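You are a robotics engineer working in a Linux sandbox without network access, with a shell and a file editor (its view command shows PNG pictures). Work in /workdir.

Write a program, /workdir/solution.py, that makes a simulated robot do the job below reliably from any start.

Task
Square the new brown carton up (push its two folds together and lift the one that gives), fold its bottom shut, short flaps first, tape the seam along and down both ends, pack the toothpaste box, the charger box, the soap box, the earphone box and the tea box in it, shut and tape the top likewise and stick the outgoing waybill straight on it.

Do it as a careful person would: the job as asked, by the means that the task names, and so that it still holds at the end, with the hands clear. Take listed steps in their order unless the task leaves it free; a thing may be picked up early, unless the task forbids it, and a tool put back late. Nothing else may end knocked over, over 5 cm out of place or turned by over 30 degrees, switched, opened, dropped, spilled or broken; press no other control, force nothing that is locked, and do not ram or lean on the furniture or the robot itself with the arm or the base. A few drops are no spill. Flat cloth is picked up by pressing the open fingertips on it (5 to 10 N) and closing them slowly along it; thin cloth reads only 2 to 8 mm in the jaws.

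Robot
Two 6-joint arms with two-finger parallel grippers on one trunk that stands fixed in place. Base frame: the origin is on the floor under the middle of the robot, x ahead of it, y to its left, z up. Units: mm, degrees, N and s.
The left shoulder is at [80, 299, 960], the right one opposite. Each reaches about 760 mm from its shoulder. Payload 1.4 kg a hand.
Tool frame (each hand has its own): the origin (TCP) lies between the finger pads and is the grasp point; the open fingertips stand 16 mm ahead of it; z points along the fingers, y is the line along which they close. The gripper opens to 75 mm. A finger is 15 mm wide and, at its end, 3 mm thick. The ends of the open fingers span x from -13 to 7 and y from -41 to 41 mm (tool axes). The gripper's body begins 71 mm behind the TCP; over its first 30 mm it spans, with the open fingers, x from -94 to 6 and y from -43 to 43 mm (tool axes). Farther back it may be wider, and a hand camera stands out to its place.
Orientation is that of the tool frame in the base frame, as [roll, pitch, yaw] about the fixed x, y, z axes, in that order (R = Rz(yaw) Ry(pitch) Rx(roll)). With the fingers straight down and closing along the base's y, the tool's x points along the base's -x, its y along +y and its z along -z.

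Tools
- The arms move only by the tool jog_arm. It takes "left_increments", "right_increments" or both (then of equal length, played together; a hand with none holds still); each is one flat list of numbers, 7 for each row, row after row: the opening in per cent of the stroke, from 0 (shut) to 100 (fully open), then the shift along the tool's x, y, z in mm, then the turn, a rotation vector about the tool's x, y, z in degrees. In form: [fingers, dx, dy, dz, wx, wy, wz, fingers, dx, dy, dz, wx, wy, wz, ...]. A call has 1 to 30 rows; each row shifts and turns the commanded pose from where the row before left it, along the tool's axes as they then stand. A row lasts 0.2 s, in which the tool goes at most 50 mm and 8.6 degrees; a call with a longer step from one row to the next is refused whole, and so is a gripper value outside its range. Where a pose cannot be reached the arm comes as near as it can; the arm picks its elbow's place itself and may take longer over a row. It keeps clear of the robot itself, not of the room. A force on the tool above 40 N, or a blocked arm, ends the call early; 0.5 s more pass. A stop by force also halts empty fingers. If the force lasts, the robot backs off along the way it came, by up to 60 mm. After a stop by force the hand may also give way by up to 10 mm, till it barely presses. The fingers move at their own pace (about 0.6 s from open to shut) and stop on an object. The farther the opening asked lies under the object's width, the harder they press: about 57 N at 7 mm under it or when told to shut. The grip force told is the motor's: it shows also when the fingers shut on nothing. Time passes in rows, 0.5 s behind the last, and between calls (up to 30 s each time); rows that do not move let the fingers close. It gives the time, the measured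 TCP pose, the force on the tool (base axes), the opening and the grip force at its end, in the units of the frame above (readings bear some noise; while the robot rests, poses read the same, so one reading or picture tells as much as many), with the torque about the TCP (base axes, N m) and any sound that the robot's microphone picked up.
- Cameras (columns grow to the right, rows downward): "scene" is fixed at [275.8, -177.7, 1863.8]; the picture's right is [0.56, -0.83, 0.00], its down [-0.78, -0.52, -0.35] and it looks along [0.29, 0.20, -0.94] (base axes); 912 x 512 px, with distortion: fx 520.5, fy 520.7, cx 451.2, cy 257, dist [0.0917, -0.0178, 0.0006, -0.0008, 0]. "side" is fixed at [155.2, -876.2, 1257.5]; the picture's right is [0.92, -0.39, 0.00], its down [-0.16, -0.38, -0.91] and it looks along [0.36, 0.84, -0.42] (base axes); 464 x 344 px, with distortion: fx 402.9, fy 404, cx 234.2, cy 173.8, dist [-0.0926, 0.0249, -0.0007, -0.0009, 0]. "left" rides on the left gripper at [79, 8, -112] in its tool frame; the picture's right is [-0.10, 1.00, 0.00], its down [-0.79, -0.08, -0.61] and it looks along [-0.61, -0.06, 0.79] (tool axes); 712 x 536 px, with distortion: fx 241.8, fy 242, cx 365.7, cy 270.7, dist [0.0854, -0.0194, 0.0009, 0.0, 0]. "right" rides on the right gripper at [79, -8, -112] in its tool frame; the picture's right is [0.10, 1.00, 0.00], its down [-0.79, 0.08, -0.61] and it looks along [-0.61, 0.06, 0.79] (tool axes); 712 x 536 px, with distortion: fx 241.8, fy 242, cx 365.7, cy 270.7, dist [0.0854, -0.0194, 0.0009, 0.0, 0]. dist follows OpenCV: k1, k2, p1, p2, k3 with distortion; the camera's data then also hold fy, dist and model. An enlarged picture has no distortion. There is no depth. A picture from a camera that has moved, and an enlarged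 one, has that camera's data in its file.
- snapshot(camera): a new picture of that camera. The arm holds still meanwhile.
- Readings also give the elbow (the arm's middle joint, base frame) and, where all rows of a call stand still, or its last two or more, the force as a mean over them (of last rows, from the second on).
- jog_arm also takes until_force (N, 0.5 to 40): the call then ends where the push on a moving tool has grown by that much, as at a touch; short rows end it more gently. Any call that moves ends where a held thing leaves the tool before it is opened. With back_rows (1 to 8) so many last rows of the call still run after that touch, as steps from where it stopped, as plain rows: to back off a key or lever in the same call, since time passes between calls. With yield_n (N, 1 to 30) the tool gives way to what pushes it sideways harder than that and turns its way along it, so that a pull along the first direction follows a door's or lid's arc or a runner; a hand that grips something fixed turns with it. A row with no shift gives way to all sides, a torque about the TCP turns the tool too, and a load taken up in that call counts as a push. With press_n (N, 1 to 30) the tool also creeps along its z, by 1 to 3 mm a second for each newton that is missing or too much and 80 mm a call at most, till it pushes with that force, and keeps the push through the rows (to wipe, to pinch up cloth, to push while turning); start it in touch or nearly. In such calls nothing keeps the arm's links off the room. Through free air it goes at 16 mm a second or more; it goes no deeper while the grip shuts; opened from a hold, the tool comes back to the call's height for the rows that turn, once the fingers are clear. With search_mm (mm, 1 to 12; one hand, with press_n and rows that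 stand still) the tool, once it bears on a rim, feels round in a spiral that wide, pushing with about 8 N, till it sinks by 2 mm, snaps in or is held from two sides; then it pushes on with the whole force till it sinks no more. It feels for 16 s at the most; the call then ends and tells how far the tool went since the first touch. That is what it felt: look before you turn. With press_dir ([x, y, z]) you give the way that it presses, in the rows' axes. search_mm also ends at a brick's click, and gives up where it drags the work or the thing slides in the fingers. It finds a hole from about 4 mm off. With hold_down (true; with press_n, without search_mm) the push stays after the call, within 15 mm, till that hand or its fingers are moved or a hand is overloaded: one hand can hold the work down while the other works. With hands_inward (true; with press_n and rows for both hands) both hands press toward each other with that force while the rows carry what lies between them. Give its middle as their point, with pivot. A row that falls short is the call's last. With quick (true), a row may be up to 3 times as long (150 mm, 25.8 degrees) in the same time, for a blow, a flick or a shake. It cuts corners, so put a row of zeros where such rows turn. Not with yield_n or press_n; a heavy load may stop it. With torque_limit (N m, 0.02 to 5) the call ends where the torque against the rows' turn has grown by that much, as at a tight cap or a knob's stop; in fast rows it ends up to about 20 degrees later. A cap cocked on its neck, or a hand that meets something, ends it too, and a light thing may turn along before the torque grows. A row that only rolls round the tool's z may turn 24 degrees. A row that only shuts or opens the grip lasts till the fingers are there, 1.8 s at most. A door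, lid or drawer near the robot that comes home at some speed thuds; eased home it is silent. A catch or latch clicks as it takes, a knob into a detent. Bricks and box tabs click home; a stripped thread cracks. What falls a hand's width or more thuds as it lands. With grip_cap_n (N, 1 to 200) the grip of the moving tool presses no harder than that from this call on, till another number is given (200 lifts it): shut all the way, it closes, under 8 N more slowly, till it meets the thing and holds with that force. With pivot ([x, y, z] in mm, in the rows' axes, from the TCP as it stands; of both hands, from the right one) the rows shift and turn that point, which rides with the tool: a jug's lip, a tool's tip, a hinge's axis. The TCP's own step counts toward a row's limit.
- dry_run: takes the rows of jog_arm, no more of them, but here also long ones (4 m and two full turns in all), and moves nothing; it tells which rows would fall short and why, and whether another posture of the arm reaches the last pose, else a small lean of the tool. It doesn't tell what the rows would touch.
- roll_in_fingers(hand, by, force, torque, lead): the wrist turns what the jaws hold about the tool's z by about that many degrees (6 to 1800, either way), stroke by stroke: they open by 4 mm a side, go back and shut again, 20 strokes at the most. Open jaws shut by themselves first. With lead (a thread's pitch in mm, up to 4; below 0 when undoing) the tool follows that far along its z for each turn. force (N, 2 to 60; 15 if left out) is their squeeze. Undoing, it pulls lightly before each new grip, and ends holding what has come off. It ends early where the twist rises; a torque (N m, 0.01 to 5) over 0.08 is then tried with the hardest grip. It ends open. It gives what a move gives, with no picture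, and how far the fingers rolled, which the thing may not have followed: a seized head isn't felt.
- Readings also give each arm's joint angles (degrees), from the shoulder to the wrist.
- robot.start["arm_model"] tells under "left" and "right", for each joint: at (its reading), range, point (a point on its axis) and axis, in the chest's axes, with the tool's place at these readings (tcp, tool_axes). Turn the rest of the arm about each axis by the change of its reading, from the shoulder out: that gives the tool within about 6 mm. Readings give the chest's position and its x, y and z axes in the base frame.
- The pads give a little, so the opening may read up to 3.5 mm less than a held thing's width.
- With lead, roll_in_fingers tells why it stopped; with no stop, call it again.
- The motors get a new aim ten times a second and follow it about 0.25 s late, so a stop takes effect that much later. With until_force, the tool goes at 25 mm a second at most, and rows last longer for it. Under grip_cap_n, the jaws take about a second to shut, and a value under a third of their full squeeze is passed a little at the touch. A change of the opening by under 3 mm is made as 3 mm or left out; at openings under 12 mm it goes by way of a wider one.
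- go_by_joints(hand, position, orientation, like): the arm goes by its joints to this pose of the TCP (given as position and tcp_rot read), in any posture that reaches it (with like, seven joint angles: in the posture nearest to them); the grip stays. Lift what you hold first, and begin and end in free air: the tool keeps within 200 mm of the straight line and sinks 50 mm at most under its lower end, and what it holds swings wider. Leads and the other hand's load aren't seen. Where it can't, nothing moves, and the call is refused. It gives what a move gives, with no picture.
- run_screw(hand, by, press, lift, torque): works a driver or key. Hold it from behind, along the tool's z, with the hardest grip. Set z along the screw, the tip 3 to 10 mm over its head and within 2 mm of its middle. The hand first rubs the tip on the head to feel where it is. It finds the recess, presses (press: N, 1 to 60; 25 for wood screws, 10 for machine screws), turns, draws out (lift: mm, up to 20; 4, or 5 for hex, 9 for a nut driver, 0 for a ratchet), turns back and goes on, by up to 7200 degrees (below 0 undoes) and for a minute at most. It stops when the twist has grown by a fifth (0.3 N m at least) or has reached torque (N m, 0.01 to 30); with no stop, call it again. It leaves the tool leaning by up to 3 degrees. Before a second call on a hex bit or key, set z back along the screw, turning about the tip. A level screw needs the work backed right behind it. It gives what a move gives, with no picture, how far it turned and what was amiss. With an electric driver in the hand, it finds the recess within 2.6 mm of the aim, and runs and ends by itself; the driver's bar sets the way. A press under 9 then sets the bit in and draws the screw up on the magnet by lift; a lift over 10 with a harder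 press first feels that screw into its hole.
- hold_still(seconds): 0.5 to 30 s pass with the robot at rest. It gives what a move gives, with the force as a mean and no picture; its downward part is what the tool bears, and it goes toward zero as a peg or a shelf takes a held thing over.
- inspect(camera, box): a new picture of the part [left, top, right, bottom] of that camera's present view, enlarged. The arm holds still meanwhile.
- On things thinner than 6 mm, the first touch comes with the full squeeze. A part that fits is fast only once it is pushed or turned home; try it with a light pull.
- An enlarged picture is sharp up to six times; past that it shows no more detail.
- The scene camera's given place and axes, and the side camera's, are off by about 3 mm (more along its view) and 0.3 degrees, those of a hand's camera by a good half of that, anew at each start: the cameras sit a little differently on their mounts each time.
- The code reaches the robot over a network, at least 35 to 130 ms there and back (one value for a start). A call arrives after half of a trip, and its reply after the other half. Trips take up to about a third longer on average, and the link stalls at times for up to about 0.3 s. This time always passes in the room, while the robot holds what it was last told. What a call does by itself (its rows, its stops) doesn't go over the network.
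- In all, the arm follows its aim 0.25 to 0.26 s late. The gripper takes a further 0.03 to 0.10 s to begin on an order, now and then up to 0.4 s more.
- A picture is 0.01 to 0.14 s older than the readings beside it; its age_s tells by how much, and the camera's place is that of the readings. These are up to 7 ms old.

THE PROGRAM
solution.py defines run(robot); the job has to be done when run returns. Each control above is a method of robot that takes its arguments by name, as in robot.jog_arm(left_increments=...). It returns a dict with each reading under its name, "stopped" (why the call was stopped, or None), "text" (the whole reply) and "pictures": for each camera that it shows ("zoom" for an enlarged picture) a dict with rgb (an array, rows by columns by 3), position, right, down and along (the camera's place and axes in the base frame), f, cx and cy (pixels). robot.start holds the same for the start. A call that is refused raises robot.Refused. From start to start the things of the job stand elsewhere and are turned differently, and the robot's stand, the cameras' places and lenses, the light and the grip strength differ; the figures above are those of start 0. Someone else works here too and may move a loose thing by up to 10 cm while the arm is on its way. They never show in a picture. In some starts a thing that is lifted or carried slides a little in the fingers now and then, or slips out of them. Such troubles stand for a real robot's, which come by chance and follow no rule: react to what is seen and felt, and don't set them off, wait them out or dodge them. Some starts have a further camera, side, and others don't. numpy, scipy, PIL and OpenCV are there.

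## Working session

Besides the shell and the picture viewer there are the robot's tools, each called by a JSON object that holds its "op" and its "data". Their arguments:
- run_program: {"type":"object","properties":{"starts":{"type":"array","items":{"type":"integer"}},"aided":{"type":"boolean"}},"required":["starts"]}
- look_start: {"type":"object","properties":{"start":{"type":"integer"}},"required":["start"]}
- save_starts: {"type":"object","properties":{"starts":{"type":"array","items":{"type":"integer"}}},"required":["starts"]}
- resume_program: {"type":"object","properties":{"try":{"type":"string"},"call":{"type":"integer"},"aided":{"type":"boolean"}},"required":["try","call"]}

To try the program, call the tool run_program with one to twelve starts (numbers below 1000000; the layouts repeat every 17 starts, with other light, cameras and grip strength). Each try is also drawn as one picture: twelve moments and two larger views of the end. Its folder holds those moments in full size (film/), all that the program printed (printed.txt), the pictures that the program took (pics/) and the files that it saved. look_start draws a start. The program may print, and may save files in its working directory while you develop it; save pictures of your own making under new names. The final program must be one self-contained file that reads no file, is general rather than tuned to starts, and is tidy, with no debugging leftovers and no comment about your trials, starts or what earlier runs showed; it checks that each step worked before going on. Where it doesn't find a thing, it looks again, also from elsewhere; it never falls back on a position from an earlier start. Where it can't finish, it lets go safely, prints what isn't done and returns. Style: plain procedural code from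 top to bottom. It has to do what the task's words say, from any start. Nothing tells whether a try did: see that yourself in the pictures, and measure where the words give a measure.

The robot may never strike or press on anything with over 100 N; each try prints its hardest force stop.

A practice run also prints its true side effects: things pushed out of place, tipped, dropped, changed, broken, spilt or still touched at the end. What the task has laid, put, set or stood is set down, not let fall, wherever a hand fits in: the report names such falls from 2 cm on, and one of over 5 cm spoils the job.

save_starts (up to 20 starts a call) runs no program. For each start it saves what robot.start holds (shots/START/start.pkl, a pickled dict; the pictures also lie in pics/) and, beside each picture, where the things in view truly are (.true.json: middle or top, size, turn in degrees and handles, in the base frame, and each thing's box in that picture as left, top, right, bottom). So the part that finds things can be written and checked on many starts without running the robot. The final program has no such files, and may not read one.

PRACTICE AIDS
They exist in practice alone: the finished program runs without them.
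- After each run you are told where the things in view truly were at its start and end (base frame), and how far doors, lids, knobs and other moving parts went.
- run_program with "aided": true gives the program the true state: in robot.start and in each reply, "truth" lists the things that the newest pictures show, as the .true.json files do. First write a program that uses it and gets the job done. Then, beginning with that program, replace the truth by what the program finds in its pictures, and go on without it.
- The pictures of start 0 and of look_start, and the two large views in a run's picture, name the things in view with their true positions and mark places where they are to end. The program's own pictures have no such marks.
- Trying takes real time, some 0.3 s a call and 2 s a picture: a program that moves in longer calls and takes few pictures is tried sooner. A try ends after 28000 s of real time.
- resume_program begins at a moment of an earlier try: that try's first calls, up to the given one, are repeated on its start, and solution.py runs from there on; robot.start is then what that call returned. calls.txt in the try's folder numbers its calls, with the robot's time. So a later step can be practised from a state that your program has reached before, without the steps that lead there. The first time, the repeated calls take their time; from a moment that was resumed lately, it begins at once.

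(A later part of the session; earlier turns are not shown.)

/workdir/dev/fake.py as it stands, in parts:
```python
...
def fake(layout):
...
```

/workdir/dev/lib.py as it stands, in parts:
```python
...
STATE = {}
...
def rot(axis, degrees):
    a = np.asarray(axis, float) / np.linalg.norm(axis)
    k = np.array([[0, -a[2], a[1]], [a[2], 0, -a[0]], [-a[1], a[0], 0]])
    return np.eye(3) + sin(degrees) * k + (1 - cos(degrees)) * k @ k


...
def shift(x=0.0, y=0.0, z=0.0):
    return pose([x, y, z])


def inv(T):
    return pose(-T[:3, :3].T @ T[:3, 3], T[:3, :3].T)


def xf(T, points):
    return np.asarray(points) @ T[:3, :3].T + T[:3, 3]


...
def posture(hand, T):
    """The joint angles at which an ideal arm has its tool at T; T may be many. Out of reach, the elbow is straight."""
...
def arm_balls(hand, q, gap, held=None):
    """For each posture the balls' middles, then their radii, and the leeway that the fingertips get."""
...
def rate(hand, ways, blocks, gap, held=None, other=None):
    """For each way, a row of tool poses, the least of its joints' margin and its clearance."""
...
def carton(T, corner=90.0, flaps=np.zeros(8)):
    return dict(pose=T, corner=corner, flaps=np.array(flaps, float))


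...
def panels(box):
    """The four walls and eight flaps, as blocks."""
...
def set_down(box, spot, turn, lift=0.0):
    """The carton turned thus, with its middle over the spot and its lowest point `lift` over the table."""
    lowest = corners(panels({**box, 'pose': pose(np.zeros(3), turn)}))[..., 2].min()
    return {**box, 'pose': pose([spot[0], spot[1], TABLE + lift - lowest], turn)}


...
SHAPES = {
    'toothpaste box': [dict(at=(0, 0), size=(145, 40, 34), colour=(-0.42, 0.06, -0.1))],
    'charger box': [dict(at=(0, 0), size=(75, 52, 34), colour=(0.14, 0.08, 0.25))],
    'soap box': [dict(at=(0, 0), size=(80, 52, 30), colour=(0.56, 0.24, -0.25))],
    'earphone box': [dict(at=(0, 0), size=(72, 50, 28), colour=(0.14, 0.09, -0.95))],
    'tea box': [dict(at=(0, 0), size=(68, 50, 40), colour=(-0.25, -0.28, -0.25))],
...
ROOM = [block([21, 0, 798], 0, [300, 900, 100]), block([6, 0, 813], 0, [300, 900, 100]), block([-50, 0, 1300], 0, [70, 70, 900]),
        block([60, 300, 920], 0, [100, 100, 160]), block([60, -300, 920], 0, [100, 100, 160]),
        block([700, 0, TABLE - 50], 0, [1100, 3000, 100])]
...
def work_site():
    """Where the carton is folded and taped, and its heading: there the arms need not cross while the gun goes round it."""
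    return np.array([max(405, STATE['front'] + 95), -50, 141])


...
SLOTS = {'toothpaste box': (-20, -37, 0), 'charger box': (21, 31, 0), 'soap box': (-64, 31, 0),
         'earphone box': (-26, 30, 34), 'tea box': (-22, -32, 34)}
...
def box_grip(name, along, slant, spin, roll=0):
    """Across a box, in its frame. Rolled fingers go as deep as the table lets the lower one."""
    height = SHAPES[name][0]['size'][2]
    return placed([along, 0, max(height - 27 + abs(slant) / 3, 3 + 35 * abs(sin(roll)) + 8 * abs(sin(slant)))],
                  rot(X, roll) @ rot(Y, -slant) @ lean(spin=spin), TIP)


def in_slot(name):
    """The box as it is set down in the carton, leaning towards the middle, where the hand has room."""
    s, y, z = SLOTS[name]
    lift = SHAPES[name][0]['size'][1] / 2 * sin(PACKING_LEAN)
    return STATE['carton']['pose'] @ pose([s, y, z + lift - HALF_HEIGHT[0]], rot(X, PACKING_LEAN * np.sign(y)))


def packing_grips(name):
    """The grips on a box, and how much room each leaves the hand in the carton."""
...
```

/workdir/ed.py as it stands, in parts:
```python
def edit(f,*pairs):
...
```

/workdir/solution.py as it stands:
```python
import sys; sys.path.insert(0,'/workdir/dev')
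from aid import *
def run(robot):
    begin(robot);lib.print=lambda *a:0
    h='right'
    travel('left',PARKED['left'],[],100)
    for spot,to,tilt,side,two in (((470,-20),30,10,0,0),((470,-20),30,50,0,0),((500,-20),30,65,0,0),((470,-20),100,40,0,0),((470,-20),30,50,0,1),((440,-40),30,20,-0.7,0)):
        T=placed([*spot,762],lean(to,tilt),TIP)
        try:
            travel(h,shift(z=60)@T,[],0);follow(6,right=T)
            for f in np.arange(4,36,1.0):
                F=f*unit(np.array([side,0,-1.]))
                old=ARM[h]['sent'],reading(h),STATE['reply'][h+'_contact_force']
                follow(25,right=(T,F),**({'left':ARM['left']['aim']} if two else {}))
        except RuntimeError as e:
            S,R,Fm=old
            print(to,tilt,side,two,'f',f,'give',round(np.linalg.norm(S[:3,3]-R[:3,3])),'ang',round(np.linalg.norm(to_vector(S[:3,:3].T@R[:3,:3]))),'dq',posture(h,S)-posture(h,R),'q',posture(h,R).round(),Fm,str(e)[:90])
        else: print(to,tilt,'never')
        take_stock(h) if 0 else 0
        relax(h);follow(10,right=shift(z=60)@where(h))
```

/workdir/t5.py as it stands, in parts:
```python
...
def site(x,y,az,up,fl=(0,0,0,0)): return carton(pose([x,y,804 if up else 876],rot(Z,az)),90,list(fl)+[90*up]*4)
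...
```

```bash
cd /workdir && cat src/l_label.py src/m_run.py; cat full.py res.py ed.py build.py; cat dev/aid.py
```

```text
# ---------------------------------------------------------------- the waybill
# Its frame lies in its middle: x points from the end that overhangs the feeder to the other one.

PINCH = np.array([-33.0, 0, 0])
FREE_LENGTH = 80.0
LAYING_DIP = 35


def label_site():
    return np.array([max(410, STATE['front'] + 125), 40, 60])


def label_place():
    """On the far long flap, beside the seam, as the card shows."""
    return STATE['carton']['pose'] @ shift(0, -38, LID)


def label_grip(skew, flip):
    return placed(PINCH, rot(Z, skew) @ axes(X, flip * Z), TIP)


def raised(T, dip, up, ahead=0, roll=0):
    """The label with its pinched end raised and shifted from T, and its free end dipping."""
    return T @ placed(PINCH + [ahead, 0, up], rot(X, roll) @ rot(Y, dip), PINCH)


def see_label(view, T, leeway):
    """Shifts and turns the label's pose until it fits the white patch that is seen there; None if none does."""
    def sheet(values):
        return pose(T[:3, 3] + values[:3], rot(Z, values[3]) @ T[:3, :3])

    red, blue, light = tint(view)
    scale = view['lens'][0, 0] / np.linalg.norm(view_pose(view)[:3, 3] - T[:3, 3])
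    white = (np.hypot(red - 0.14, blue - 0.08) < 0.11) & (light > -0.3)
    size = int(4 * scale) + 1
    for patch in patches(grow(grow(grow(white, size), -2 * size), size), 700 * scale ** 2)[:3]:
        hull = cv2.fillConvexPoly(np.zeros(white.shape, 'u1'), cv2.convexHull(cv2.findNonZero(patch.astype('u1'))), 1) > 0
        border = np.argwhere(patch & ~grow(hull, -2))[:, ::-1]
        seen = [(view, sight_lines(view, np.random.default_rng(0).permutation(border)[:200]))]
        values, gaps = fit(lambda p: ray_gaps(seen, [(sheet(p)[:3, 3], sheet(p)[:3, :3], np.array([47, 30, 0]))]), np.zeros(4), leeway, (15, 5, 1.5))
        print('  label', values.round(1), round(np.mean(np.abs(gaps) < 2), 2))
        if np.mean(np.abs(gaps) < 2) > 0.6:
            return sheet(values)
    return None


def take_label():
    """Pinches the overhanging end and peels the label off the feeder. Gives the grip, in the label's frame."""
    options = [(skew, flip, dip, roll) for skew in range(-15, 46, 15) for flip in (1, -1) for dip in range(15, 66, 5) for roll in range(-20, 21, 10)]
    laying = rate('right', [[raised(label_place(), LAYING_DIP, up) @ label_grip(*o[:2]) for up in (8, 70)] for o in options], surroundings(), 10)
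    cost = np.array([abs(skew) / 6 + dip / 10 + abs(roll) / 4 for skew, _, dip, roll in options])
    for _ in range(4):
        find_thing('feeder', 'right')
        T = THINGS['feeder'] @ shift(-36, 0, 75)
        taking = rate('right', [[raised(T, dip, *at, roll) @ label_grip(skew, flip) for at in ((35, -35), (5, -30), (5, 0), (55, 5))]
                                for skew, flip, dip, roll in options], surroundings('feeder'), 35)
        skew, flip, dip, roll = choose('pinch the label', options, np.minimum(np.minimum(taking, laying), 12) + 12 - cost)
        grip = label_grip(skew, flip)
        travel('right', raised(T, dip, 35, -35, roll) @ grip, surroundings(), 45)
        settle('right')
        T = see_label(look('right', T[:3, 3], 90), T, [15, 15, 10, 5])
        if T is None:
            continue
        for at in ((5, -30), (5, 0)):
            follow(8, right=raised(T, dip, *at, roll) @ grip)
            settle('right')
        fingers(5, right=0)
        relax('right')
        follow(6, right=[raised(T, dip, *at, roll) @ grip for at in ((25, -2), (55, 5))] + [lifted('right', 50, raised(T, dip, 55, 5, roll) @ grip)])
        ARM['right']['held'] = np.array([(*xf(inv(grip), [x, y, 0]), 16) for x in (-15, 10, 35) for y in (-15, 15)])
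        aim = hang_label(grip)
        if aim is not None:
            return grip, aim
        ARM['right']['held'] = None
    fail('the waybill does not come off the feeder')


def hang_label(grip):
    """Brings the label over its place and turns it straight. Gives that place as the arm has to aim at it, or None if no label is seen."""
    aim = label_place()
    hanging = raised(aim, LAYING_DIP + 8, 75, 18)
    travel('right', raised(aim, LAYING_DIP, 75, 18) @ grip, surroundings())
    if carton_moved():
        return hang_label(grip)
    for attempt in range(3):
        settle('right')
        T = see_label(look('scene', hanging[:3, 3], 130), hanging, [15, 15, 5, 8])
        if T is None:
            return aim if attempt else None
        if np.linalg.norm((T - hanging)[:2, 3]) < 4 and abs(wrap(heading(T[:3, 0]) - heading(hanging[:3, 0]))) < 1:
            break
        aim = blend(aim, hanging @ inv(T) @ aim, 0.8)
        follow(6, 2, right=raised(aim, LAYING_DIP, 75, 18) @ grip)
    return aim


def stick_label():
    """Lays the label down from its free end, pins it with the left hand, draws the right fingers out and wipes it on."""
    grip, aim = take_label()
    P, low = label_place(), raised(aim, LAYING_DIP, 8) @ grip
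    along, holding = P[:3, 0], pose(-58 * P[:3, 0] - 8 * Z) @ low
    turns = [lean(heading(-along) + aside, tilt, spin) for aside in range(0, 121, 10) for tilt in range(10, 46, 5) for spin in (-90, 90)]
    scores = [rate('left', [[placed(xf(P, [x, y, up]), turn, TIP) for x in (45, end) for y in (-24, 24) for up in (0, 30)] for turn in turns],
                   surroundings('carton'), 0, None, as_obstacle('right', posture('right', T), 10)) for end, T in ((4, low), (-48, holding))]
    turn = choose('press on the label', turns, overall(*scores) + 20 * np.abs([P[:3, 1] @ turn[:, 0] for turn in turns]))

    def left(x, y, up, force=np.zeros(3)):
        return placed(xf(P, [x, y, up]), turn, TIP), force

    ARM['right']['held'] = None
    for up in (50, 36, 22, 10):
        follow(5, right=raised(aim, LAYING_DIP, up, FREE_LENGTH - 1 - np.sqrt(FREE_LENGTH ** 2 - up ** 2)) @ grip)
        settle('right', within=2.5 if up > 20 else 8)
    travel('left', left(38, 0, 30)[0], surroundings(), 0)
    settle('left')
    for x in (38, 22, 6):
        follow(8, left=[ARM['left']['aim'], lifted('left', 8), left(x, 0, 8), left(x, 0, 0), left(x, 0, 0, -10 * Z)])
    relax('right')
    follow(4, openings={'right': 16}, right=[shift(z=4) @ low] * 4 + [pose(8 * Z - 35 * along) @ low, shift(z=18) @ holding])
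    follow(8, openings={'right': 0}, right=[shift(z=18) @ holding] * 3 + [holding, (holding, -14 * Z)])
    for y in (0, -12, 12, -24, 24):
        follow(12, left=[ARM['left']['aim'], lifted('left', 12), left(43, y, 12), left(43, y, 0), left(43, y, 0, -6 * Z)], right=(holding, -14 * Z))
        for x in np.linspace(43, -48, 4)[1:]:
            follow(8, left=left(x, y, 0, -4.5 * along - 6 * Z), right=(holding, 5 * along - 14 * Z))
            trim('left', Z, 0.6, turning=False)
        relax('left')
    follow(12, left=[ARM['left']['aim'], lifted('left', 50)], right=[holding, lifted('right', 50, holding)])
    withdraw()
    T = see_label(look('scene', label_place()[:3, 3], 130), label_place(), [15, 15, 1, 8])
    report('labelled')
    if T is None or abs(wrap(heading(T[:3, 0]) - seam_heading(STATE['carton']))) > 5:
        fail('the waybill is not seen lying straight on the carton')


# ---------------------------------------------------------------- the job

def recover():
    """Frees both hands after a trouble. What they still hold goes back where it was taken; what they lost lies somewhere below."""
    for hand in HANDS:
        if ARM[hand]['load'] and not holds(hand, ARM[hand]['load'][0]):
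            name, _, grip = ARM[hand]['load']
            T = where(hand) @ inv(grip)
            THINGS[name] = pose([*T[:2, 3], TABLE], rot(Z, heading(T[:3, 0])))
            ARM[hand].update(held=None, load=None, weight=[])
        with suppress(RuntimeError):
            back_off(hand)
    for hand in sorted(HANDS, key=lambda hand: bool(ARM[hand]['load'])):
        if ARM[hand]['load']:
            put(hand, *ARM[hand]['load'])
        ARM[hand].update(held=None, point=TIP)
        with suppress(RuntimeError):
            park(hand)


def attempt(step, *arguments):
    """Does a step; after a trouble, frees the hands, finds the carton again and starts the step anew."""
    for retries in range(4):
        STATE['retries'] = retries
        try:
            if retries:
                recover()
                if 'carton' in STATE:
                    withdraw((), 8)
            step(*arguments)
            return
        except (RuntimeError, STATE['robot'].Refused) as trouble:
            print('again:', trouble)
            last = trouble
    raise last


def lay_gun_ready():
    STATE.setdefault('home', THINGS['gun'])
    STATE['stand'] = gun_stand()
    move_gun(STATE['stand'])
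    park('right')


def put_gun_back():
    move_carton(label_site(), 80)
    move_gun(STATE['home'])


STEPS = (('find the things', survey),
         ('lay the tape gun ready', lay_gun_ready),
         ('make room for the carton', clear_room),
         ('square the carton up', square_up),
         ('stand it bottom up', stand_up, 14),
         ('fold the left bottom flap', fold_left_flap),
         ('fold the right bottom flap', fold_right_flap, False),
         ('fold the long bottom flaps', fold_long_flaps),
         ('tape the bottom', tape_seam),
         ('lay the carton on its side', lay_on_side),
         ('stand it on its bottom', stand_up, 0),
         *((f'pack the {name}', pack_box, name) for name in SLOTS),
         ('fold the left top flap', fold_left_flap),
         ('fold the right top flap', fold_right_flap, True),
         ('fold the long top flaps', fold_long_flaps),
         ('tape the top', tape_seam),
         ('put the tape gun back', put_gun_back),
         ('stick the waybill on', stick_label))


def run(robot, first=0):
    if not first:
        begin(robot)
    for k, (name, *step) in list(enumerate(STEPS))[first:]:
        print('STEP', k, name)
        try:
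            attempt(*step)
        except (RuntimeError, robot.Refused) as trouble:
            with suppress(RuntimeError, robot.Refused):
                recover()
            print(f'Stopped: {trouble}. Not done:', '; '.join(name for name, *_ in STEPS[k:]))
            return
        save(f's{k + 1}')
    print('Done.')
import sys; sys.path.insert(0,'/workdir/dev')
from aid import *
def run(robot):
    quiet(robot,lambda:lib.run(robot))
# res.py RUN STEP -> writes solution.py that resumes the job at that step, prints the call number
import sys,re
run,k=sys.argv[1],int(sys.argv[2]);last=sys.argv[3] if len(sys.argv)>3 else '99'
open('/workdir/solution.py','w').write(f'''import sys; sys.path.insert(0,'/workdir/dev')
from aid import *
def run(robot):
    restore(robot,'{run}/s{k}');lib.STEPS=STEPS[:{last}]
    quiet(robot,lambda:lib.run(robot,{k}))
''')
t=float(re.findall(r'saved s%d at ([\d.]+)'%k,open(f'/workdir/runs/{run}/log.txt').read())[-1])
L=[l.split() for l in open(f'/workdir/runs/{run}/calls.txt')]
print([' '.join(l) for l in L if abs(float(l[1])-t)<0.06])
def edit(f,*pairs):
    f=f if f.endswith('.py') else f+'.py'
    s=open('/workdir/src/'+f).read()
    for a,b in pairs:
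        if isinstance(a,tuple):
            i=s.index(a[0]);j=s.index(a[1],i) if a[1] else len(s);s=s[:i]+b+s[j:]
        else:
            assert s.count(a)==1,(f,a,s.count(a));s=s.replace(a,b)
    open('/workdir/src/'+f,'w').write(s)
import glob,sys
s=''.join(open(f).read() for f in sorted(glob.glob('/workdir/src/*.py'))).rstrip()+'\n'
open('/workdir/dev/lib.py','w').write(s)
if len(sys.argv)>1: open('/workdir/solution.py','w').write(s)
print(s.count('\n'),'lines')
from lib import *
import lib, pickle, time
from PIL import Image
np.set_printoptions(precision=1,suppress=True,linewidth=170)
ERR16={'left':np.array([0.02,0.13,0.12,-0.37,-0.12,-0.43,-2.,0.09,-0.53]),'right':np.array([0.43,0.36,-0.42,0.25,0.94,-1.0,0.32,0.8,0.])}
TR={}
def truths(cams=('scene','side')):
    seen={}
    for c in cams:
        try: seen.update({t['name']:t for t in STATE['robot'].snapshot(camera=c)['truth']})
        except STATE['robot'].Refused: pass
    TR.update(seen);return seen
def true_carton():
    """in the frame whose z points to the bottom end (or the top, once STATE['flipped']), x towards the left wall"""
    t=truths();n='new brown carton';get=lambda s:t.get((n+' '+s).strip())
    sides=['left','right','back','front']
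    P=[get('left wall'),get('right wall'),get('back wall'),get('')]+[get(f'{s} {e} flap') for e in('bottom','top') for s in sides]
    old=STATE.get('true flaps',np.zeros(8));fl=np.array([p['now'] if p else o for p,o in zip(P[4:],old)]);STATE['true flaps']=fl
    th=P[0]['now'] if P[0] else P[1]['now'] if P[1] else 180-P[2]['now'] if P[2] else STATE.get('true corner',90.);STATE['true corner']=th
    # x to the left wall, z to the bottom: y points from the back wall to the front wall
    order=[0,1,3,2];P=[P[4*j+i] for j in range(3) for i in order];fl=fl[[0,1,3,2,4,5,7,6]]
    C=np.array([b[0] for b in panels(carton(np.eye(4),th,fl))]);k=[i for i,p in enumerate(P) if p]
    A=C[k];B=np.array([P[i]['centre'] for i in k])
    R=Rotation.align_vectors(B-B.mean(0),A-A.mean(0))[0].as_matrix();T=pose(B.mean(0)-R@A.mean(0),R)
    if STATE.get('flipped'):T=T@pose([0,0,0],rot(X,180));th=180-th;fl=fl[[4,5,7,6,0,1,3,2]]
    return carton(T,th,fl)
def report(tag):
    if 'truth' not in STATE['reply']:return print(tag,*[off_aim(h).round().astype(int) for h in HANDS])
    try:b=true_carton()
    except Exception as e:return print(tag,'no truth')
    T=b['pose']
    print(tag,'th',round(b['corner'],1),T[:3,3].round().astype(int),'az %.0f'%heading(T[:3,0]),'xz %.0f'%(100*T[2,0]),'Z',(T[:3,2]*100).round().astype(int),'fl',b['flaps'][:4].round().astype(int),*[off_aim(h).round().astype(int) for h in HANDS],'give',*[int(np.linalg.norm(ARM[h]['sent'][:3,3]-reading(h)[:3,3])) for h in HANDS],*STATE['heard']);STATE['heard'].clear()
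    return b
def fake_find():
    b=report('seen');T=b['pose'];az=heading(T[:3,0]);R=rot(Z,-az)@T[:3,:3]
    a=np.degrees(np.arctan2(R[2,1],R[1,1]));STATE['carton']=set_down(b,T[:2,3],rot(Z,az)@rot(X,90*round(a/90)));return STATE['carton']
def hook():
    lib.report=report;lib.save=save
def save(name='state'):
    STATE.pop('last views',None)
    for v in STATE['whole'].values():v.pop('tint',None)
    pickle.dump((ARM,THINGS,{k:v for k,v in STATE.items() if k not in('robot','reply')}),open(name+'.pkl','wb'));print('saved',name,'at',STATE['reply']['clock'])
def restore(robot,path):
    begin(robot);hook();a,t,s=pickle.load(open('/workdir/runs/'+path+'.pkl','rb'));ARM.update(a);THINGS.update(t);STATE.update(s)
def _proj(c,P):
    q=(np.atleast_2d(P)-c['position'])@np.array([c['right'],c['down'],c['along']]).T
    return q[:,:2]/q[:,2:]*c['f']+[c['cx'],c['cy']]
def shots(name,P,r=200,cams=('side',)):
    for cam in cams:
        c=STATE.setdefault('cams',{}).get(cam)
        if c is None:c=STATE['cams'][cam]=STATE['robot'].snapshot(camera=cam)['pictures'][cam]
        u=_proj(c,P)[0];k=r*c['f']/np.linalg.norm(np.array(P)-c['position']);H,W=c['rgb'].shape[:2]
        p=STATE['robot'].inspect(camera=cam,box=[int(v) for v in(max(0,u[0]-k),max(0,u[1]-k),min(W,u[0]+k),min(H,u[1]+k))])['pictures']['zoom']
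        Image.fromarray(p['rgb']).save(f'{name}_{cam}.png')
def check_things():
    tr=truths();o=[]
    for n,T in THINGS.items():
        k={'gun':'blue tape gun','feeder':'outgoing waybill'}.get(n,n);at={'gun':[93.9,16.4,0],'feeder':[-36,0,0]}.get(n,[0,0,0])
        if k in tr:o+=[n[:5],np.r_[(xf(T,at)-tr[k]['centre'])[:2],wrap(heading(T[:,0])-tr[k]['yaw']-90*(n=='feeder'),180)].round().astype(int)]
    print(*o)
def check_gun(grip):
    g=truths(('scene','side','right')).get('blue tape gun');G=where('right')@inv(grip)
    if g:print('   gun true-model (gun axes)',G[:3,:3].T@(g['centre']-xf(G,[93.9,16.4,29])),g.get('tilt'))
def snap(name,cam):
    Image.fromarray(STATE['robot'].snapshot(camera=cam)['pictures'][cam]['rgb']).save(name+'.png')
def ends(tag='',hands=(('left',1),('right',-1))):
    C=STATE['carton']['pose']
    for hand,s in hands:
        target=xf(C,[112*s,0,20])
        turns=[lean(heading(-s*C[:3,0])+o,t,sp) for o in range(-60,61,15) for t in (30,40,50,60,70) for sp in range(-180,180,30)]
        poses=np.array([placed(target-d*R@SIGHT,R,CAMERA_AT) for R in turns for d in (200,240)])
        sc=rate(hand,poses[:,None],surroundings(),75)
        k=np.argmax(np.minimum(sc,10)+20*((poses[:,:3,:3]@SIGHT)@(-s*C[:3,0])))
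        travel(hand,poses[k],surroundings(),100);wait(.6)
        shots(tag+'end',target,110,(hand,));park(hand)
def fix_things(names=None,limit=30):
    tr=truths()
    for n in names or BOXES:
        if n in tr and n in THINGS and np.linalg.norm(THINGS[n][:2,3]-tr[n]['centre'][:2])>limit:
            THINGS[n]=pose([*tr[n]['centre'][:2],TABLE],rot(Z,tr[n]['yaw']));print('fixed',n)
def inside():
    b=true_carton();tr=truths(('scene','left'));C=inv(b['pose'])
    print('inside',*[(n[:3],(xf(C,tr[n]['centre'])+[0,0,47]).round().astype(int).tolist(),round(wrap(tr[n]['yaw']-heading(b['pose'][:3,0]),180)),tr[n].get('tilt')) for n in BOXES if n in tr and n not in THINGS])
def lab(tag,cams=('scene',),hand='right'):
    t=truths(('scene','side','right')).get('outgoing waybill')
    print(tag,t and (t['centre'],t['yaw'],t.get('tilt'),t['foot_top_z']),'gap',finger_gap('right'),off_aim('right').round(1),*STATE['heard']);STATE['heard'].clear()
    shots(tag,t['centre'] if t else xf(where('right'),[0,0,40]),100,cams)
    if hand:shots2(tag,hand,t['centre'] if t else xf(where('right'),[0,0,40]))
def shots2(tag,hand,P):
    v=look(hand,np.array(P,float),90);Image.fromarray(v['rgb']).save(tag+'_hand.png')
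lib.lab=lab

import builtins,io
def quiet(robot,fn):
    """runs fn, writes the full log to log.txt and prints only a digest"""
    hook();f=open('log.txt','w',buffering=1);L=[]
    def pr(*a,**k):
        b=io.StringIO();builtins.print(*a,file=b,**k);t=b.getvalue();f.write(t);L.append(t)
    lib.print=pr;globals()['print']=pr
    import sys
    tf=open('trace.txt','w',buffering=1);send0=lib.send
    def send(tracks,*a,**k):
        ok=None
        try:send0(tracks,*a,**k);ok=True
        finally:note_trace(tracks,ok)
    def note_trace(tracks,ok):
        fr=sys._getframe(2);names=[]
        while fr and len(names)<3:
            if fr.f_code.co_name not in('<lambda>','run'):names.append(fr.f_code.co_name)
            fr=fr.f_back
        r=STATE['reply']
        tf.write('%.1f %s %s\n'%(r['clock'],'<'.join(names),' | '.join('%s at %s off %s give %d F %s gap %.1f'%(h[0],xf(where(h),ARM[h]['point']).round().astype(int),off_aim(h).round().astype(int),np.linalg.norm(ARM[h]['sent'][:3,3]-reading(h)[:3,3]),np.round(r[h+'_contact_force']).astype(int),finger_gap(h)) for h in tracks)+('' if ok else ' CUT')))
    lib.send=send
    try:fn()
    except Exception:
        import traceback;pr(traceback.format_exc())
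    finally:
        steps=[l for l in L if l.startswith('STEP')]
        builtins.print(steps[-1].strip() if steps else '','| cuts',sum(l.startswith('cut short') for l in L),'retries',sum(l.startswith('again') for l in L),'|',L[-1].split('Not done')[0][-400:])
```

```bash
cd /workdir && for s in 44 45 47 42; do echo == $s; sed -n '/STEP 9 /,/STEP 11 /p' runs/113_start$s/log.txt | grep -v '^saved\|outline' | cut -c1-150 | head -34 | grep 'rolled\|near\|squeezed\|found\|take the\|pinch the'; done; cat t24.py; sed -n 1,200p dev/fake.py
```

```text
== 44
  found [430.  -4.] 93.1 88.6 [90. 90. 90. 90.  0.  0.  0.  0.] 1.0
take the carton by its ends 21 4
take the carton by its ends 20 0
near th 88.4 [434   0 876] az 93 xz 0 Z [  0   0 100] fl [92 90 90 90] [-2  0 -1] [3 0 1] give 2 4
squeezed th 88.5 [435   0 876] az 94 xz -0 Z [  0   0 100] fl [92 90 90 90] [-3  1  0] [ 3 -2 -2] give 26 20
rolled th 88.5 [438  -1 891] az 93 xz 3 Z [19 -2 98] fl [92 90 90 90] [2 2 3] [ 4 -2 -6] give 30 21
rolled th 88.5 [436   1 900] az 94 xz -3 Z [42  6 91] fl [91 90 90 90] [-2  2 -4] [ 2 -3 -2] give 31 21
rolled th 88.4 [412  -2 871] az 93 xz -2 Z [98  6 18] fl [91 90 90 90] [ 0  3 -2] [-2 -3  0] give 28 18
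rolled th 88.5 [401  -5 863] az 95 xz -6 Z [ 98   8 -18] fl [90 90 90 90] [-3  2 -6] [ 3 -3  3] give 27 17
rolled th 88.4 [401  -4 852] az 94 xz -3 Z [ 92   5 -40] fl [90 90 90 90] [3 2 1] [ 0 -3  3] give 26 18
rolled th 88.5 [406  -3 844] az 93 xz -0 Z [ 84   4 -53] fl [90 90 90 90] [ 7  1 16] [ 0 -4 12] give 23 24
  found [336.  -6.] 98.2 88.2 [90. 90. 90. 90.  0.  0.  0.  0.] 1.0
pinch the flap -3 (-15, -1, 0)
again: no room to pinch the flap
  found [336.  -6.] 98.4 92.3 [ 0.  0.  0.  0. 90. 90. 90. 90.] 1.0
pinch the flap -3 (-15, -1, 0)
again: no room to pinch the flap
  found [336.  -6.] 98.3 92.3 [ 0.  0.  0.  0. 90. 90. 90. 90.] 1.0
pinch the flap -3 (-15, -1, 0)
again: no room to pinch the flap
  found [336.  -6.] 98.3 92.3 [ 0.  0.  0.  0. 90. 90. 90. 90.] 1.0
== 45
  found [424.  -2.] 86.5 88.0 [90. 90. 90. 90.  0.  0.  0.  0.] 0.98
take the carton by its ends 20 13
take the carton by its ends 23 15
near th 88.0 [430  -7 876] az 86 xz 0 Z [  0   0 100] fl [92 90 90 90] [0 0 0] [-1  0 -1] give 7 8
squeezed th 88.0 [432  -6 876] az 87 xz -0 Z [  0   0 100] fl [92 90 90 90] [-2  2  0] [ 1 -2 -2] give 21 24
rolled th 88.0 [432  -5 890] az 89 xz -1 Z [21  0 98] fl [92 90 90 90] [-6  2 -2] [ 5 -4 -2] give 19 29
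rolled th 88.0 [434  -8 898] az 86 xz 1 Z [44 -4 90] fl [92 90 90 90] [ 2  3 -1] [ 1 -3 -4] give 20 30
rolled th 88.0 [408  -6 867] az 85 xz 0 Z [98 -8 18] fl [91 90 90 90] [1 3 0] [ 1 -3 -2] give 19 30
rolled th 88.0 [399  -6 860] az 84 xz 1 Z [ 99 -10 -11] fl [90 90 90 90] [2 3 0] [-4 -3 -3] give 18 24
rolled th 88.0 [395  -6 847] az 86 xz -1 Z [ 93  -6 -37] fl [90 90 90 90] [-1  4  0] [ 3 -2  2] give 18 23
rolled th 88.0 [404  -4 844] az 86 xz 0 Z [ 87  -7 -48] fl [90 90 90 90] [ 3  3 18] [ 6 -1 18] give 28 20
  found [367.   1.] 83.4 87.8 [90. 90. 90. 90.  0.  0.  0.  0.] 1.0
pinch the flap 15 (0, -1, 0)
  found [403. -50.] 141.3 91.2 [ 0.  0.  0.  0. 90. 90. 90. 90.] 1.0
== 47
  found [428.  -6.] 87.1 89.1 [90. 90. 90. 90.  0.  0.  0.  0.] 0.99
take the carton by its ends 20 12
take the carton by its ends 21 39
near th 88.9 [429  -9 876] az 87 xz -0 Z [  0   0 100] fl [91 90 90 90] [-1 -1  0] [1 0 0] give 6 8
squeezed th 88.9 [431  -8 876] az 88 xz 0 Z [  0   0 100] fl [91 90 90 90] [-1  1  0] [ 0 -2  0] give 21 24
rolled th 88.9 [432  -6 891] az 91 xz -2 Z [20  2 98] fl [91 90 90 90] [-7  1 -3] [ 7 -3  2] give 19 28
rolled th 88.9 [431 -10 898] az 88 xz 0 Z [46 -2 89] fl [91 90 90 90] [-1  1 -1] [ 1 -4 -2] give 19 29
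rolled th 88.9 [427 -11 892] az 87 xz 1 Z [76 -5 64] fl [90 90 90 90] [1 1 1] [ 0 -5 -3] give 18 29
rolled th 88.9 [414  -9 870] az 86 xz 4 Z [98 -8 19] fl [90 90 90 90] [3 1 4] [-2 -4 -7] give 16 26
rolled th 88.9 [412 -10 853] az 89 xz -2 Z [100  -2  -9] fl [90 90 90 90] [-1  2  0] [ 5 -3  2] give 16 24
rolled th 88.9 [417  -9 838] az 87 xz -0 Z [ 98  -4 -21] fl [90 90 90 90] [2 2 9] [ 3 -2  9] give 20 20
  found [423.  -6.] 85.8 88.9 [90. 90. 90. 90.  0.  0.  0.  0.] 1.0
pinch the flap 14 (0, -1, 0)
  found [407. -48.] 140.4 90.9 [ 0.  0.  0.  0. 90. 90. 90. 90.] 1.0
== 42
  found [428.  -3.] 87.5 89.8 [90. 90. 90. 90.  0.  0.  0.  0.] 1.0
take the carton by its ends 20 12
take the carton by its ends 21 16
near th 89.6 [432   1 876] az 88 xz 0 Z [  0   0 100] fl [92 91 90 90] [ 1  0 -1] [2 0 1] give 3 7
squeezed th 89.6 [435   2 876] az 89 xz -0 Z [  0   0 100] fl [92 91 90 90] [-3  2 -1] [ 2 -2  0] give 18 24
rolled th 89.6 [436   3 890] az 91 xz -1 Z [19  1 98] fl [92 91 90 90] [-6  1 -4] [ 7 -4 -1] give 15 29
rolled th 89.6 [435   0 897] az 89 xz -0 Z [45 -1 89] fl [92 91 90 90] [-3  1 -2] [ 2 -5 -4] give 15 31
rolled th 89.6 [418   0 875] az 89 xz -2 Z [95 -1 30] fl [91 91 90 90] [0 2 1] [ 0 -4 -1] give 15 27
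rolled th 89.6 [409   1 865] az 89 xz -0 Z [100  -2  -1] fl [91 91 90 90] [1 2 1] [-3 -3 -5] give 14 24
rolled th 89.6 [410   1 850] az 90 xz -2 Z [ 96   0 -27] fl [91 91 90 90] [3 2 2] [ 3 -3  0] give 16 23
rolled th 89.6 [414   3 842] az 91 xz -0 Z [ 92   1 -38] fl [91 91 90 90] [ 1  3 17] [ 2 -2 13] give 25 19
  found [420.  -2.] 87.8 89.4 [90. 90. 90. 90.  0.  0.  0.  0.] 1.0
pinch the flap 14 (0, -1, 0)
  found [409. -49.] 141.0 90.9 [ 0.  0.  0.  0. 90. 90. 90. 90.] 1.0
import sys; sys.path.insert(0,'/workdir/dev')
from fake import *
import traceback
for L in map(int,sys.argv[1:]):
    r=fake(L);out=[]
    lib.width=None
    def sq():
        slide_flat_carton()
        push_folds_together(21,38)
        F=left_fold();STATE['carton']=set_down({**STATE['carton'],'corner':45},xf(F,[0,-60-(LENGTH+WIDTH*cos(45))/2,0]),STATE['carton']['pose'][:3,:3])
        bend_past_square();STATE['carton']['corner']=88
    for k,(name,f,*a) in enumerate(STEPS):
        if k==0: continue
        if k==3: f=sq
        t=time.process_time();LOG.clear()
        try: f(*a)
        except RuntimeError as e: out.append(f'{k}:FAIL {e} {LOG}');break
        except Exception: out.append(traceback.format_exc()[-600:]);break
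        low=[l for l in LOG if int(l.split(':')[1])<3 and not l.startswith('enter')]
        if any(l.startswith("drag") for l in LOG):out.append(str(LOG))
        if low or (k==2 and LOG):out.append(f'{k}:{low}'+('*' if k==2 else ''))
        if k==20:break
    print(L,round(r.t),*out,flush=True)
from off import *
import copy
LAY=pickle.load(open('/workdir/dev/layouts.pkl','rb'))
GUNS={}
class Fake:
    class Refused(Exception):pass
    def __init__(s):
        s.T={h:PARKED[h].copy() for h in HANDS};s.gap={h:75. for h in HANDS};s.t=0;s.n=0;s.width={h:2.6 for h in HANDS};s.start=s.reply()
    def reply(s):
        r=dict(stopped=None,text='',clock=s.t)
        for h in HANDS:
            T=links(h,ARM[h]['q'])[1] if h in ARM and s.n else s.T[h]
            r.update({h+'_position':T[:3,3],h+'_tcp_rot':Rotation.from_matrix(T[:3,:3]).as_euler('xyz',degrees=True),h+'_finger_gap':s.gap[h],h+'_contact_force':np.zeros(3),h+'_grip_force':0})
        return r
    def jog_arm(s,**k):
        s.n+=1
        for h in HANDS:
            if h+'_increments' in k:
                r=np.reshape(k[h+'_increments'],(-1,7));s.gap[h]=max(r[-1,0]*.75,s.width[h]);n=len(r)
        s.t+=.2*n+.6;return s.reply()
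    def hold_still(s,seconds):s.t+=seconds;return s.reply()
def fake(layout):
    STATE.clear();ARM.clear();THINGS.clear();r=Fake();begin(r);L=copy.deepcopy(LAY[layout])
    THINGS.update(L['things']);STATE.update(walls=L['walls'],front=L['front'],left=L['left'],carton=flat_carton(*L['flat']))
    if 'gun' not in THINGS:THINGS['gun']=pose([L['front']+60,L['flat'][1]-300,TABLE])
    lib.report=lambda tag:None;lib.save=lambda n:0;lib.print=lambda *a:None
    lib.find_carton=lambda *a,**k:0
    lib.carton_moved=lambda:False
    def ft(name,hand):r.width[hand]=SHAPES[name][0]['size'][1]-1.5
    lib.find_thing=ft
    def lg(hand,o,f=lib.__dict__.setdefault('_let_go',lib.let_go)):r.width[hand]=2.6;f(hand,o)
    lib.let_go=lg
    lib.search_near=lambda n,v:(1,THINGS[n])
    lib.looks_alike=lambda *a:1
    lib.touch_down=lambda **p:(follow(**p),{h:0 for h in p})[1]
    lib.look=lambda *a,**k:None
    LOG.clear();lib.choose=quiet_choose
    return r
LOG=[]
def quiet_choose(what,options,scores):
    b=int(np.argmax(scores));LOG.append(f'{what.split()[0]}:{scores[b]:.0f}')
    if scores[b]<-2:fail('no room to '+what)
    return options[b]
```

```bash
cd /workdir && for s in 42 45 47 48 49; do echo == $s; sed -n '/STEP 11 /,/STEP 16 /p' runs/113_start$s/log.txt | grep 'STEP\|^in \|^above\|^out\|pack a box\|gap' | sed 's/ xz.*fl / /; s/give.*//' | cut -c1-110 | grep -v '^above\|^out' | paste - - - - | cut -c1-200; done; cat > t27.py <<'E'
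import sys; sys.path.insert(0,'/workdir/dev')
from fake import *
r=fake(8);site=work_site()
STATE['carton']=set_down(carton(np.eye(4),90,[0,0,0,0,90,90,90,90]),site[:2],rot(Z,site[2]))
for name in SLOTS:
    grips,sc=packing_grips(name);k=np.argsort(-sc)[:4]
    print(name,[(round(sc[i],1),round(grips[i][0,3]),round(np.degrees(np.arcsin(grips[i][0,2]))),round(grips[i][0,0])) for i in k])
    g=grips[k[0]];T=in_slot(name)@g;q=posture('left',T);print('  q',q.round(),'tcp in carton',xf(inv(STATE['carton']['pose']),T[:3,3]).round())
    m,rad,lee=arm_balls('left',q,SHAPES[name][0]['size'][1]+8)
    for j,p in enumerate(panels(STATE['carton'])[:8]):
        d=np.abs((m[0]-p[0])@p[1])-p[2];d=np.linalg.norm(np.maximum(d,0),axis=1)+np.minimum(d.max(1),0)-rad
        i=np.argmin(d+lee);i2=np.argmin(d);print('   panel',j,round((d+lee)[i]),xf(inv(T),m[0][i]).round(),'raw',round(d[i2]),xf(inv(T),m[0][i2]).round())
E
python build.py; python t27.py
```

```text
== 42
STEP 11 pack the toothpaste box	pack a box 10 (0, 41)	pack a box 10 (0, 41)	  gap 39.4 [-0.2  0.5  0.4]
in th 90.4 [413 -46 803] az 141 [1 0 1 1] [1 0 6] [-4  0 -1] 	STEP 12 pack the charger box	pack a box 0 (0, 351)	  gap 51.5 [ 0.8 -0.3 -0.1]
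in th 90.4 [413 -46 803] az 142 [-3  0  1  1] [-5  5 26] [-5 -1 -1] 	STEP 13 pack the soap box	pack a box 9 (0, 347)	  gap 51.5 [ 0.5  0.7 -0.9]
in th 90.4 [413 -46 803] az 141 [1 0 1 1] [ 0 -1  4] [-6 -1 -1] 	STEP 14 pack the earphone box	pack a box 9 (1, 39)	  gap 48.0 [ 0.1  0.1 -0.5]
in th 90.4 [413 -46 803] az 142 [ 1 -1  1  1] [-4  3 -3] [-6 -1 -1] 	STEP 15 pack the tea box	pack a box 9 (1, 1)	  gap 48.0 [-1.5  0.2 -1.6]
in th 90.4 [414 -46 803] az 142 [ 1 -1  1  1] [ 2 -2  4] [-6 -1 -1] 	STEP 16 fold the left top flap		
== 45
STEP 11 pack the toothpaste box	pack a box 10 (0, 41)	pack a box 10 (0, 41)	pack a box 10 (0, 41)
  gap 39.6 [-0.1 -1.5 -0.5]	in th 92.0 [408 -54 803] az 141 [1 0 1 0] [ 1 -4  5] [-2  0 -1] 	STEP 12 pack the charger box	pack a box 0 (1, 351)
  gap 52.7 [-1.2 -0.4 -0.9]	in th 92.0 [408 -54 803] az 141 [2 0 1 0] [ 1 -1 28] [-3  0 -1] 	STEP 13 pack the soap box	pack a box 8 (0, 347)
  gap 52.0 [-2.6 -0.9 -3.4]	in th 92.0 [408 -54 803] az 141 [1 0 1 0] [ 1 -2  3] [-4  0  0] 	STEP 14 pack the earphone box	pack a box 9 (0, 201)
  gap 48.1 [-0.5 -0.2 -2.1]	in th 92.0 [410 -53 803] az 141 [1 0 1 0] [-2  1  1] [-4  0  0] 	STEP 15 pack the tea box	pack a box 9 (1, 1)
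  gap 48.1 [ 1.2 -2.5 -1. ]	in th 92.0 [410 -53 803] az 141 [0 0 1 0] [ 1 -2  4] [-4  0  0] 	STEP 16 fold the left top flap	
== 47
STEP 11 pack the toothpaste box	pack a box 10 (0, 41)	  gap 39.6 [ 0.4 -0.  -0.1]	in th 91.1 [409 -51 803] az 140 [1 0 1 0] [ 4 -3  7] [-2  1  0] 
STEP 12 pack the charger box	  gap 53.0 [-1.   0.  -0.1]	pack a box 0 (0, 329)	pack a box 0 (0, 329)
  gap 51.4 [-0.3  1.2 -0.4]	pack a box 0 (0, 351)	pack a box 0 (0, 351)	  gap 51.4 [1.  0.5 1.5]
in th 91.1 [409 -51 803] az 140 [0 0 1 0] [-1  0 28] [5 4 0] 	STEP 13 pack the soap box	pack a box 8 (1, 347)	pack a box -22 (0, 347)
again: no room to pack a box	  gap 51.6 [-0.5 -0.6 -2.6]	pack a box 8 (0, 267)	  gap 51.6 [ 0.2  0.2 -0.3]
in th 91.1 [409 -51 803] az 140 [2 0 1 0] [ 1 -4  4] [-4  2  0] 	STEP 14 pack the earphone box	pack a box 10 (0, 201)	  gap 48.0 [ 1.2 -0.4  1.3]
in th 91.1 [409 -51 803] az 140 [-1  0  1  0] [0 0 3] [-4  2  0] 	STEP 15 pack the tea box	  gap 50.9 [ 1.9 -1.1  4.1]	pack a box 9 (0, 1)
  gap 48.0 [ 1.5 -0.1  1.7]	in th 91.1 [409 -51 803] az 140 [-1  0  1  0] [ 1 -1  5] [-4  3  0] 	STEP 16 fold the left top flap	
== 48
STEP 11 pack the toothpaste box	pack a box 10 (0, 41)	  gap 39.4 [-0.2 -0.6  0.3]	in th 89.8 [399 -52 803] az 142 [1 0 1 1] [ 3 -2  6] [-1 -3 -2] 
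STEP 12 pack the charger box	pack a box 0 (1, 391)	  gap 51.3 [ 0.8 -0.1  0.2]	in th 89.8 [399 -52 803] az 142 [3 0 1 1] [ 2 -9 31] [-3 -3 -2] 
STEP 13 pack the soap box	pack a box 9 (1, 347)	  gap 51.6 [-0.8 -1.1  0.3]	in th 89.8 [399 -52 803] az 142 [-1  0  1  1] [-1  1  4] [-3 -3 -2] 
STEP 14 pack the earphone box	  gap 47.2 [-0.7 -0.5 -0.6]	pack a box 10 (0, 241)	  gap 47.0 [2.2 0.4 0.5]
in th 89.8 [400 -51 803] az 141 [-1  0  1  1] [ 1 -1  3] [-4 -4 -2] 	STEP 15 pack the tea box	  gap 46.4 [-0.3  0.  -0.9]	pack a box 9 (1, 1)
  gap 45.9 [ 0.3 -0.8 -1.1]	in th 89.8 [400 -51 803] az 142 [-1 -5  1  1] [ 15 -13  20] [-4 -4 -2] 	STEP 16 fold the left top flap	
== 49
STEP 11 pack the toothpaste box	pack a box 10 (1, 41)	  gap 39.6 [-0.1  0.3 -1.4]	in th 91.2 [410 -48 803] az 143 [1 0 1 1] [ 3 -5  3] [-3  2 -1] 
STEP 12 pack the charger box	pack a box 0 (1, 251)	  gap 51.3 [ 0.7 -0.1 -1.2]	in th 91.2 [410 -48 803] az 143 [1 0 1 1] [10 -7  9] [-4  3 -1] 
STEP 13 pack the soap box	  gap 52.2 [0.2 0.2 0.2]	pack a box 9 (0, 347)	  gap 51.6 [ 0.  -0.5 -0.9]
in th 91.2 [410 -48 803] az 143 [-2  0  1  1] [ 4 -4 31] [-5  3 -1] 	STEP 14 pack the earphone box	pack a box 9 (1, 39)	  gap 47.7 [-4.5  0.8 -4.5]
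in th 91.2 [410 -48 803] az 143 [-2  0  1  1] [ 4 -2 23] [-5  3 -1] 	STEP 15 pack the tea box	pack a box 9 (1, 1)	  gap 48.0 [ 0.6  0.7 -1.4]
in th 91.2 [410 -48 803] az 143 [-2  0  1  1] [2 0 0] [-5  3 -1] 	STEP 16 fold the left top flap		
2283 lines
toothpaste box [(np.float64(8.3), -16, -20, 1), (np.float64(8.3), -21, -22, 1), (np.float64(7.0), -10, -18, 1), (np.float64(6.4), -6, -12, 1)]
  q [ 46.  59.  61.  41. 104.   2.] tcp in carton [-36. -31. -16.]
   panel 0 15 [  79.    0. -118.] raw 15 [  79.    0. -118.]
   panel 1 25 [-62. -33. -60.] raw 25 [-62. -33. -60.]
   panel 2 44 [-14. -24. -92.] raw 44 [-14. -24. -92.]
   panel 3 12 [ -4.  33. -60.] raw 12 [ -4.  33. -60.]
   panel 4 9 [  79.    0. -118.] raw 9 [  79.    0. -118.]
   panel 5 10 [-87.  36. -78.] raw 10 [-87.  36. -78.]
   panel 6 33 [ -74.  -24. -116.] raw 33 [ -74.  -24. -116.]
   panel 7 12 [ -4.  33. -60.] raw 12 [ -4.  33. -60.]
charger box [(np.float64(-1.3), 7, 5, 1), (np.float64(-1.5), 29, -12, 1), (np.float64(-1.6), 34, -10, 1), (np.float64(-1.7), 24, -15, 1)]
  q [44. 74. 33. 77. 78.  4.] tcp in carton [ 28.  26. -17.]
   panel 0 37 [  79.   -0. -118.] raw 37 [  79.   -0. -118.]
   panel 1 36 [-87.  36. -78.] raw 36 [-87.  36. -78.]
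   panel 2 11 [-62. -39. -60.] raw 11 [-62. -39. -60.]
   panel 3 39 [-44.  24. -92.] raw 39 [-44.  24. -92.]
   panel 4 -9 [  79.   -0. -118.] raw -9 [  79.   -0. -118.]
   panel 5 -15 [-108.   -5. -166.] raw -15 [-108.   -5. -166.]
   panel 6 11 [-43. -39. -60.] raw 11 [-43. -39. -60.]
   panel 7 27 [ -44.   -0. -170.] raw 27 [ -44.   -0. -170.]
soap box [(np.float64(7.6), 32, -18, 1), (np.float64(6.9), 26, -20, 1), (np.float64(6.3), 21, -22, 1), (np.float64(6.3), 37, -15, 1)]
  q [44. 60. 60. 42. 80.  9.] tcp in carton [-32.  26. -19.]
   panel 0 16 [  79.   -0. -118.] raw 16 [  79.   -0. -118.]
   panel 1 22 [-87.  36. -78.] raw 22 [-87.  36. -78.]
   panel 2 11 [ -4. -39. -60.] raw 11 [  3. -32.  12.]
   panel 3 35 [-62.  39. -60.] raw 35 [-62.  39. -60.]
   panel 4 10 [  79.   -0. -118.] raw 10 [  79.   -0. -118.]
   panel 5 9 [-87. -36. -78.] raw 9 [-87. -36. -78.]
   panel 6 11 [ -4. -39. -60.] raw 11 [ -4. -39. -60.]
   panel 7 28 [ -44.   -0. -170.] raw 28 [ -44.   -0. -170.]
earphone box [(np.float64(8.3), 6, -10, 1), (np.float64(7.9), -13, -22, 1), (np.float64(7.9), 1, -12, 1), (np.float64(7.2), -4, -15, 1)]
  q [44. 65. 43. 61. 79.  7.] tcp in carton [-20.  26.  11.]
   panel 0 50 [  79.   -0. -118.] raw 50 [  79.   -0. -118.]
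   panel 1 35 [-62.  38. -60.] raw 35 [-62.  38. -60.]
   panel 2 23 [ -2. -36. -44.] raw 12 [  3. -31.  12.]
   panel 3 41 [ -4.  38. -60.] raw 41 [ -4.  38. -60.]
   panel 4 10 [  79.   -0. -118.] raw 10 [  79.   -0. -118.]
   panel 5 9 [-87.  36. -78.] raw 9 [-87.  36. -78.]
   panel 6 13 [ -4. -38. -60.] raw 13 [ -4. -38. -60.]
   panel 7 29 [ -74.   24. -116.] raw 29 [ -74.   24. -116.]
tea box [(np.float64(7.2), -16, -22, 1), (np.float64(7.2), -4, -12, 1), (np.float64(6.8), -8, -15, 1), (np.float64(6.5), -12, -18, 1)]
  q [ 46.  54.  61.  43. 104.   2.] tcp in carton [-38. -25.  26.]
   panel 0 41 [  79.    0. -118.] raw 41 [  79.    0. -118.]
   panel 1 49 [-62. -38. -60.] raw 42 [-37. -34. -28.]
   panel 2 44 [ -4. -38. -60.] raw 44 [ -4. -38. -60.]
   panel 3 30 [ -0.  34. -28.] raw 13 [ 3. 31. 12.]
   panel 4 8 [  79.    0. -118.] raw 8 [  79.    0. -118.]
   panel 5 12 [-87. -36. -78.] raw 12 [-87. -36. -78.]
   panel 6 31 [ -44.  -24. -116.] raw 31 [ -44.  -24. -116.]
   panel 7 13 [ -4.  38. -60.] raw 13 [ -4.  38. -60.]
```

```bash
cd /workdir && python - <<'E'
from ed import edit
edit('b_arm',("good = score > 0\n","good = score > -3\n"))
E
python build.py; cat > t27.py <<'E'
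import sys; sys.path.insert(0,'/workdir/dev')
from fake import *
r=fake(8)
for site in ([405,-50,141],[420,-50,141]):
  STATE['carton']=set_down(carton(np.eye(4),90,[0,0,0,0,90,90,90,90]),site[:2],rot(Z,site[2]))
  for name,y,z in(('soap box',31,0),('tea box',-32,34))[:1+(site[0]==405)]:
    print(site,name,'rows: slant; columns: tip s',np.arange(-60,21,5))
    for slant in np.arange(-30,11,2.5):
        row=[]
        for s in np.arange(-60,21,5):
            SLOTS[name]=(s,y,z);g=box_grip(name,0,slant,180)
            if (in_slot(name)@g)[:3,0]@STATE['carton']['pose'][:3,0]<0:print('flip')
            row.append(rate('left',[[in_slot(name)@g,shift(z=25)@in_slot(name)@g]],ROOM+panels(STATE['carton'])[:8],60)[0])
        if max(row)>0:print('%6.1f'%slant,' '.join('%3d'%v if v>-3 else '  .' for v in row))
E
python t27.py
```

```text
2283 lines
[405, -50, 141] soap box rows: slant; columns: tip s [-60 -55 -50 -45 -40 -35 -30 -25 -20 -15 -10  -5   0   5  10  15  20]
 -30.0   9   4   0   .   .   .   .   .   .   .   .   .   .   .  -2   .   .
 -27.5   9   8   3  -1   .   .   .   .   .   .   .   .   .   .   .  -2   .
 -25.0   4   9   7   2  -2   .   .   .   .   .   .   .   .   .   .   .  -2
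 -22.5   0   4   9   5   0   .   .   .   .   .   .   .   .   .   .   .   .
 -20.0   .   0   4   9   5   0   .   .   .   .   .   .   .   .   .   .   .
 -17.5   .   .   0   4   9   4   0   .   .   .   .   .   .   .   .   .   .
 -15.0   .   .   .   0   4   9   4   0   .   .   .   .   .   .   .   .   .
 -12.5   .   .   .   .   0   4   7   3  -1   .   .   .   .   .   .   .   .
 -10.0   .   .   .   .   .   0   1   2   3  -1   .   .   .   .   .   .   .
[405, -50, 141] tea box rows: slant; columns: tip s [-60 -55 -50 -45 -40 -35 -30 -25 -20 -15 -10  -5   0   5  10  15  20]
 -30.0   9   4   0   .   .   .   .   .   .   .   .   .   .   .  -2   .   .
 -27.5  10   8   3  -1   .   .   .   .   .   .   .   .   .   .   .  -2   .
 -25.0   4   9   7   2  -2   .   .   .   .   .   .   .   .   .   .   .   0
 -22.5   0   4   9   5   0   .   .   .   .   .   .   .   .   .   .   .   .
 -20.0   .   0   4   9   5   0   .   .   .   .   .   .   .   .   .   .   .
 -17.5   .   .   0   4   9   4   0   .   .   .   .   .   .   .   .   .   .
 -15.0   .   .   .   0   4   9   4   0   .   .   .   .   .   .   .   .   .
 -12.5   .   .   .   .   .   2   8   3  -1   .   .   .   .   .   .   .   .
 -10.0   .   .   .   .   .   .   .   0   3  -1   .   .   .   .   .   .   .
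[420, -50, 141] soap box rows: slant; columns: tip s [-60 -55 -50 -45 -40 -35 -30 -25 -20 -15 -10  -5   0   5  10  15  20]
 -30.0   9   4   0   .   .   .   .   .   .   .   .   .   .   .  -2   .   .
 -27.5   9   8   3  -1   .   .   .   .   .   .   .   .   .   .   .  -2   .
 -25.0   4   9   7   2  -2   .   .   .   .   .   .   .   .   .   .   .  -2
 -22.5   0   4   9   5   0   .   .   .   .   .   .   .   .   .   .   .   .
 -20.0   .   0   4   9   5   0   .   .   .   .   .   .   .   .   .   .   .
 -17.5   .   .   0   4   9   4   0   .   .   .   .   .   .   .   .   .   .
 -15.0   .   .   .   0   4   9   4   0   .   .   .   .   .   .   .   .   .
 -12.5   .   .   .   .   0   4   7   3  -1   .   .   .   .   .   .   .   .
 -10.0   .   .   .   .   .   .   .   2   3  -1   .   .   .   .   .   .   .
```

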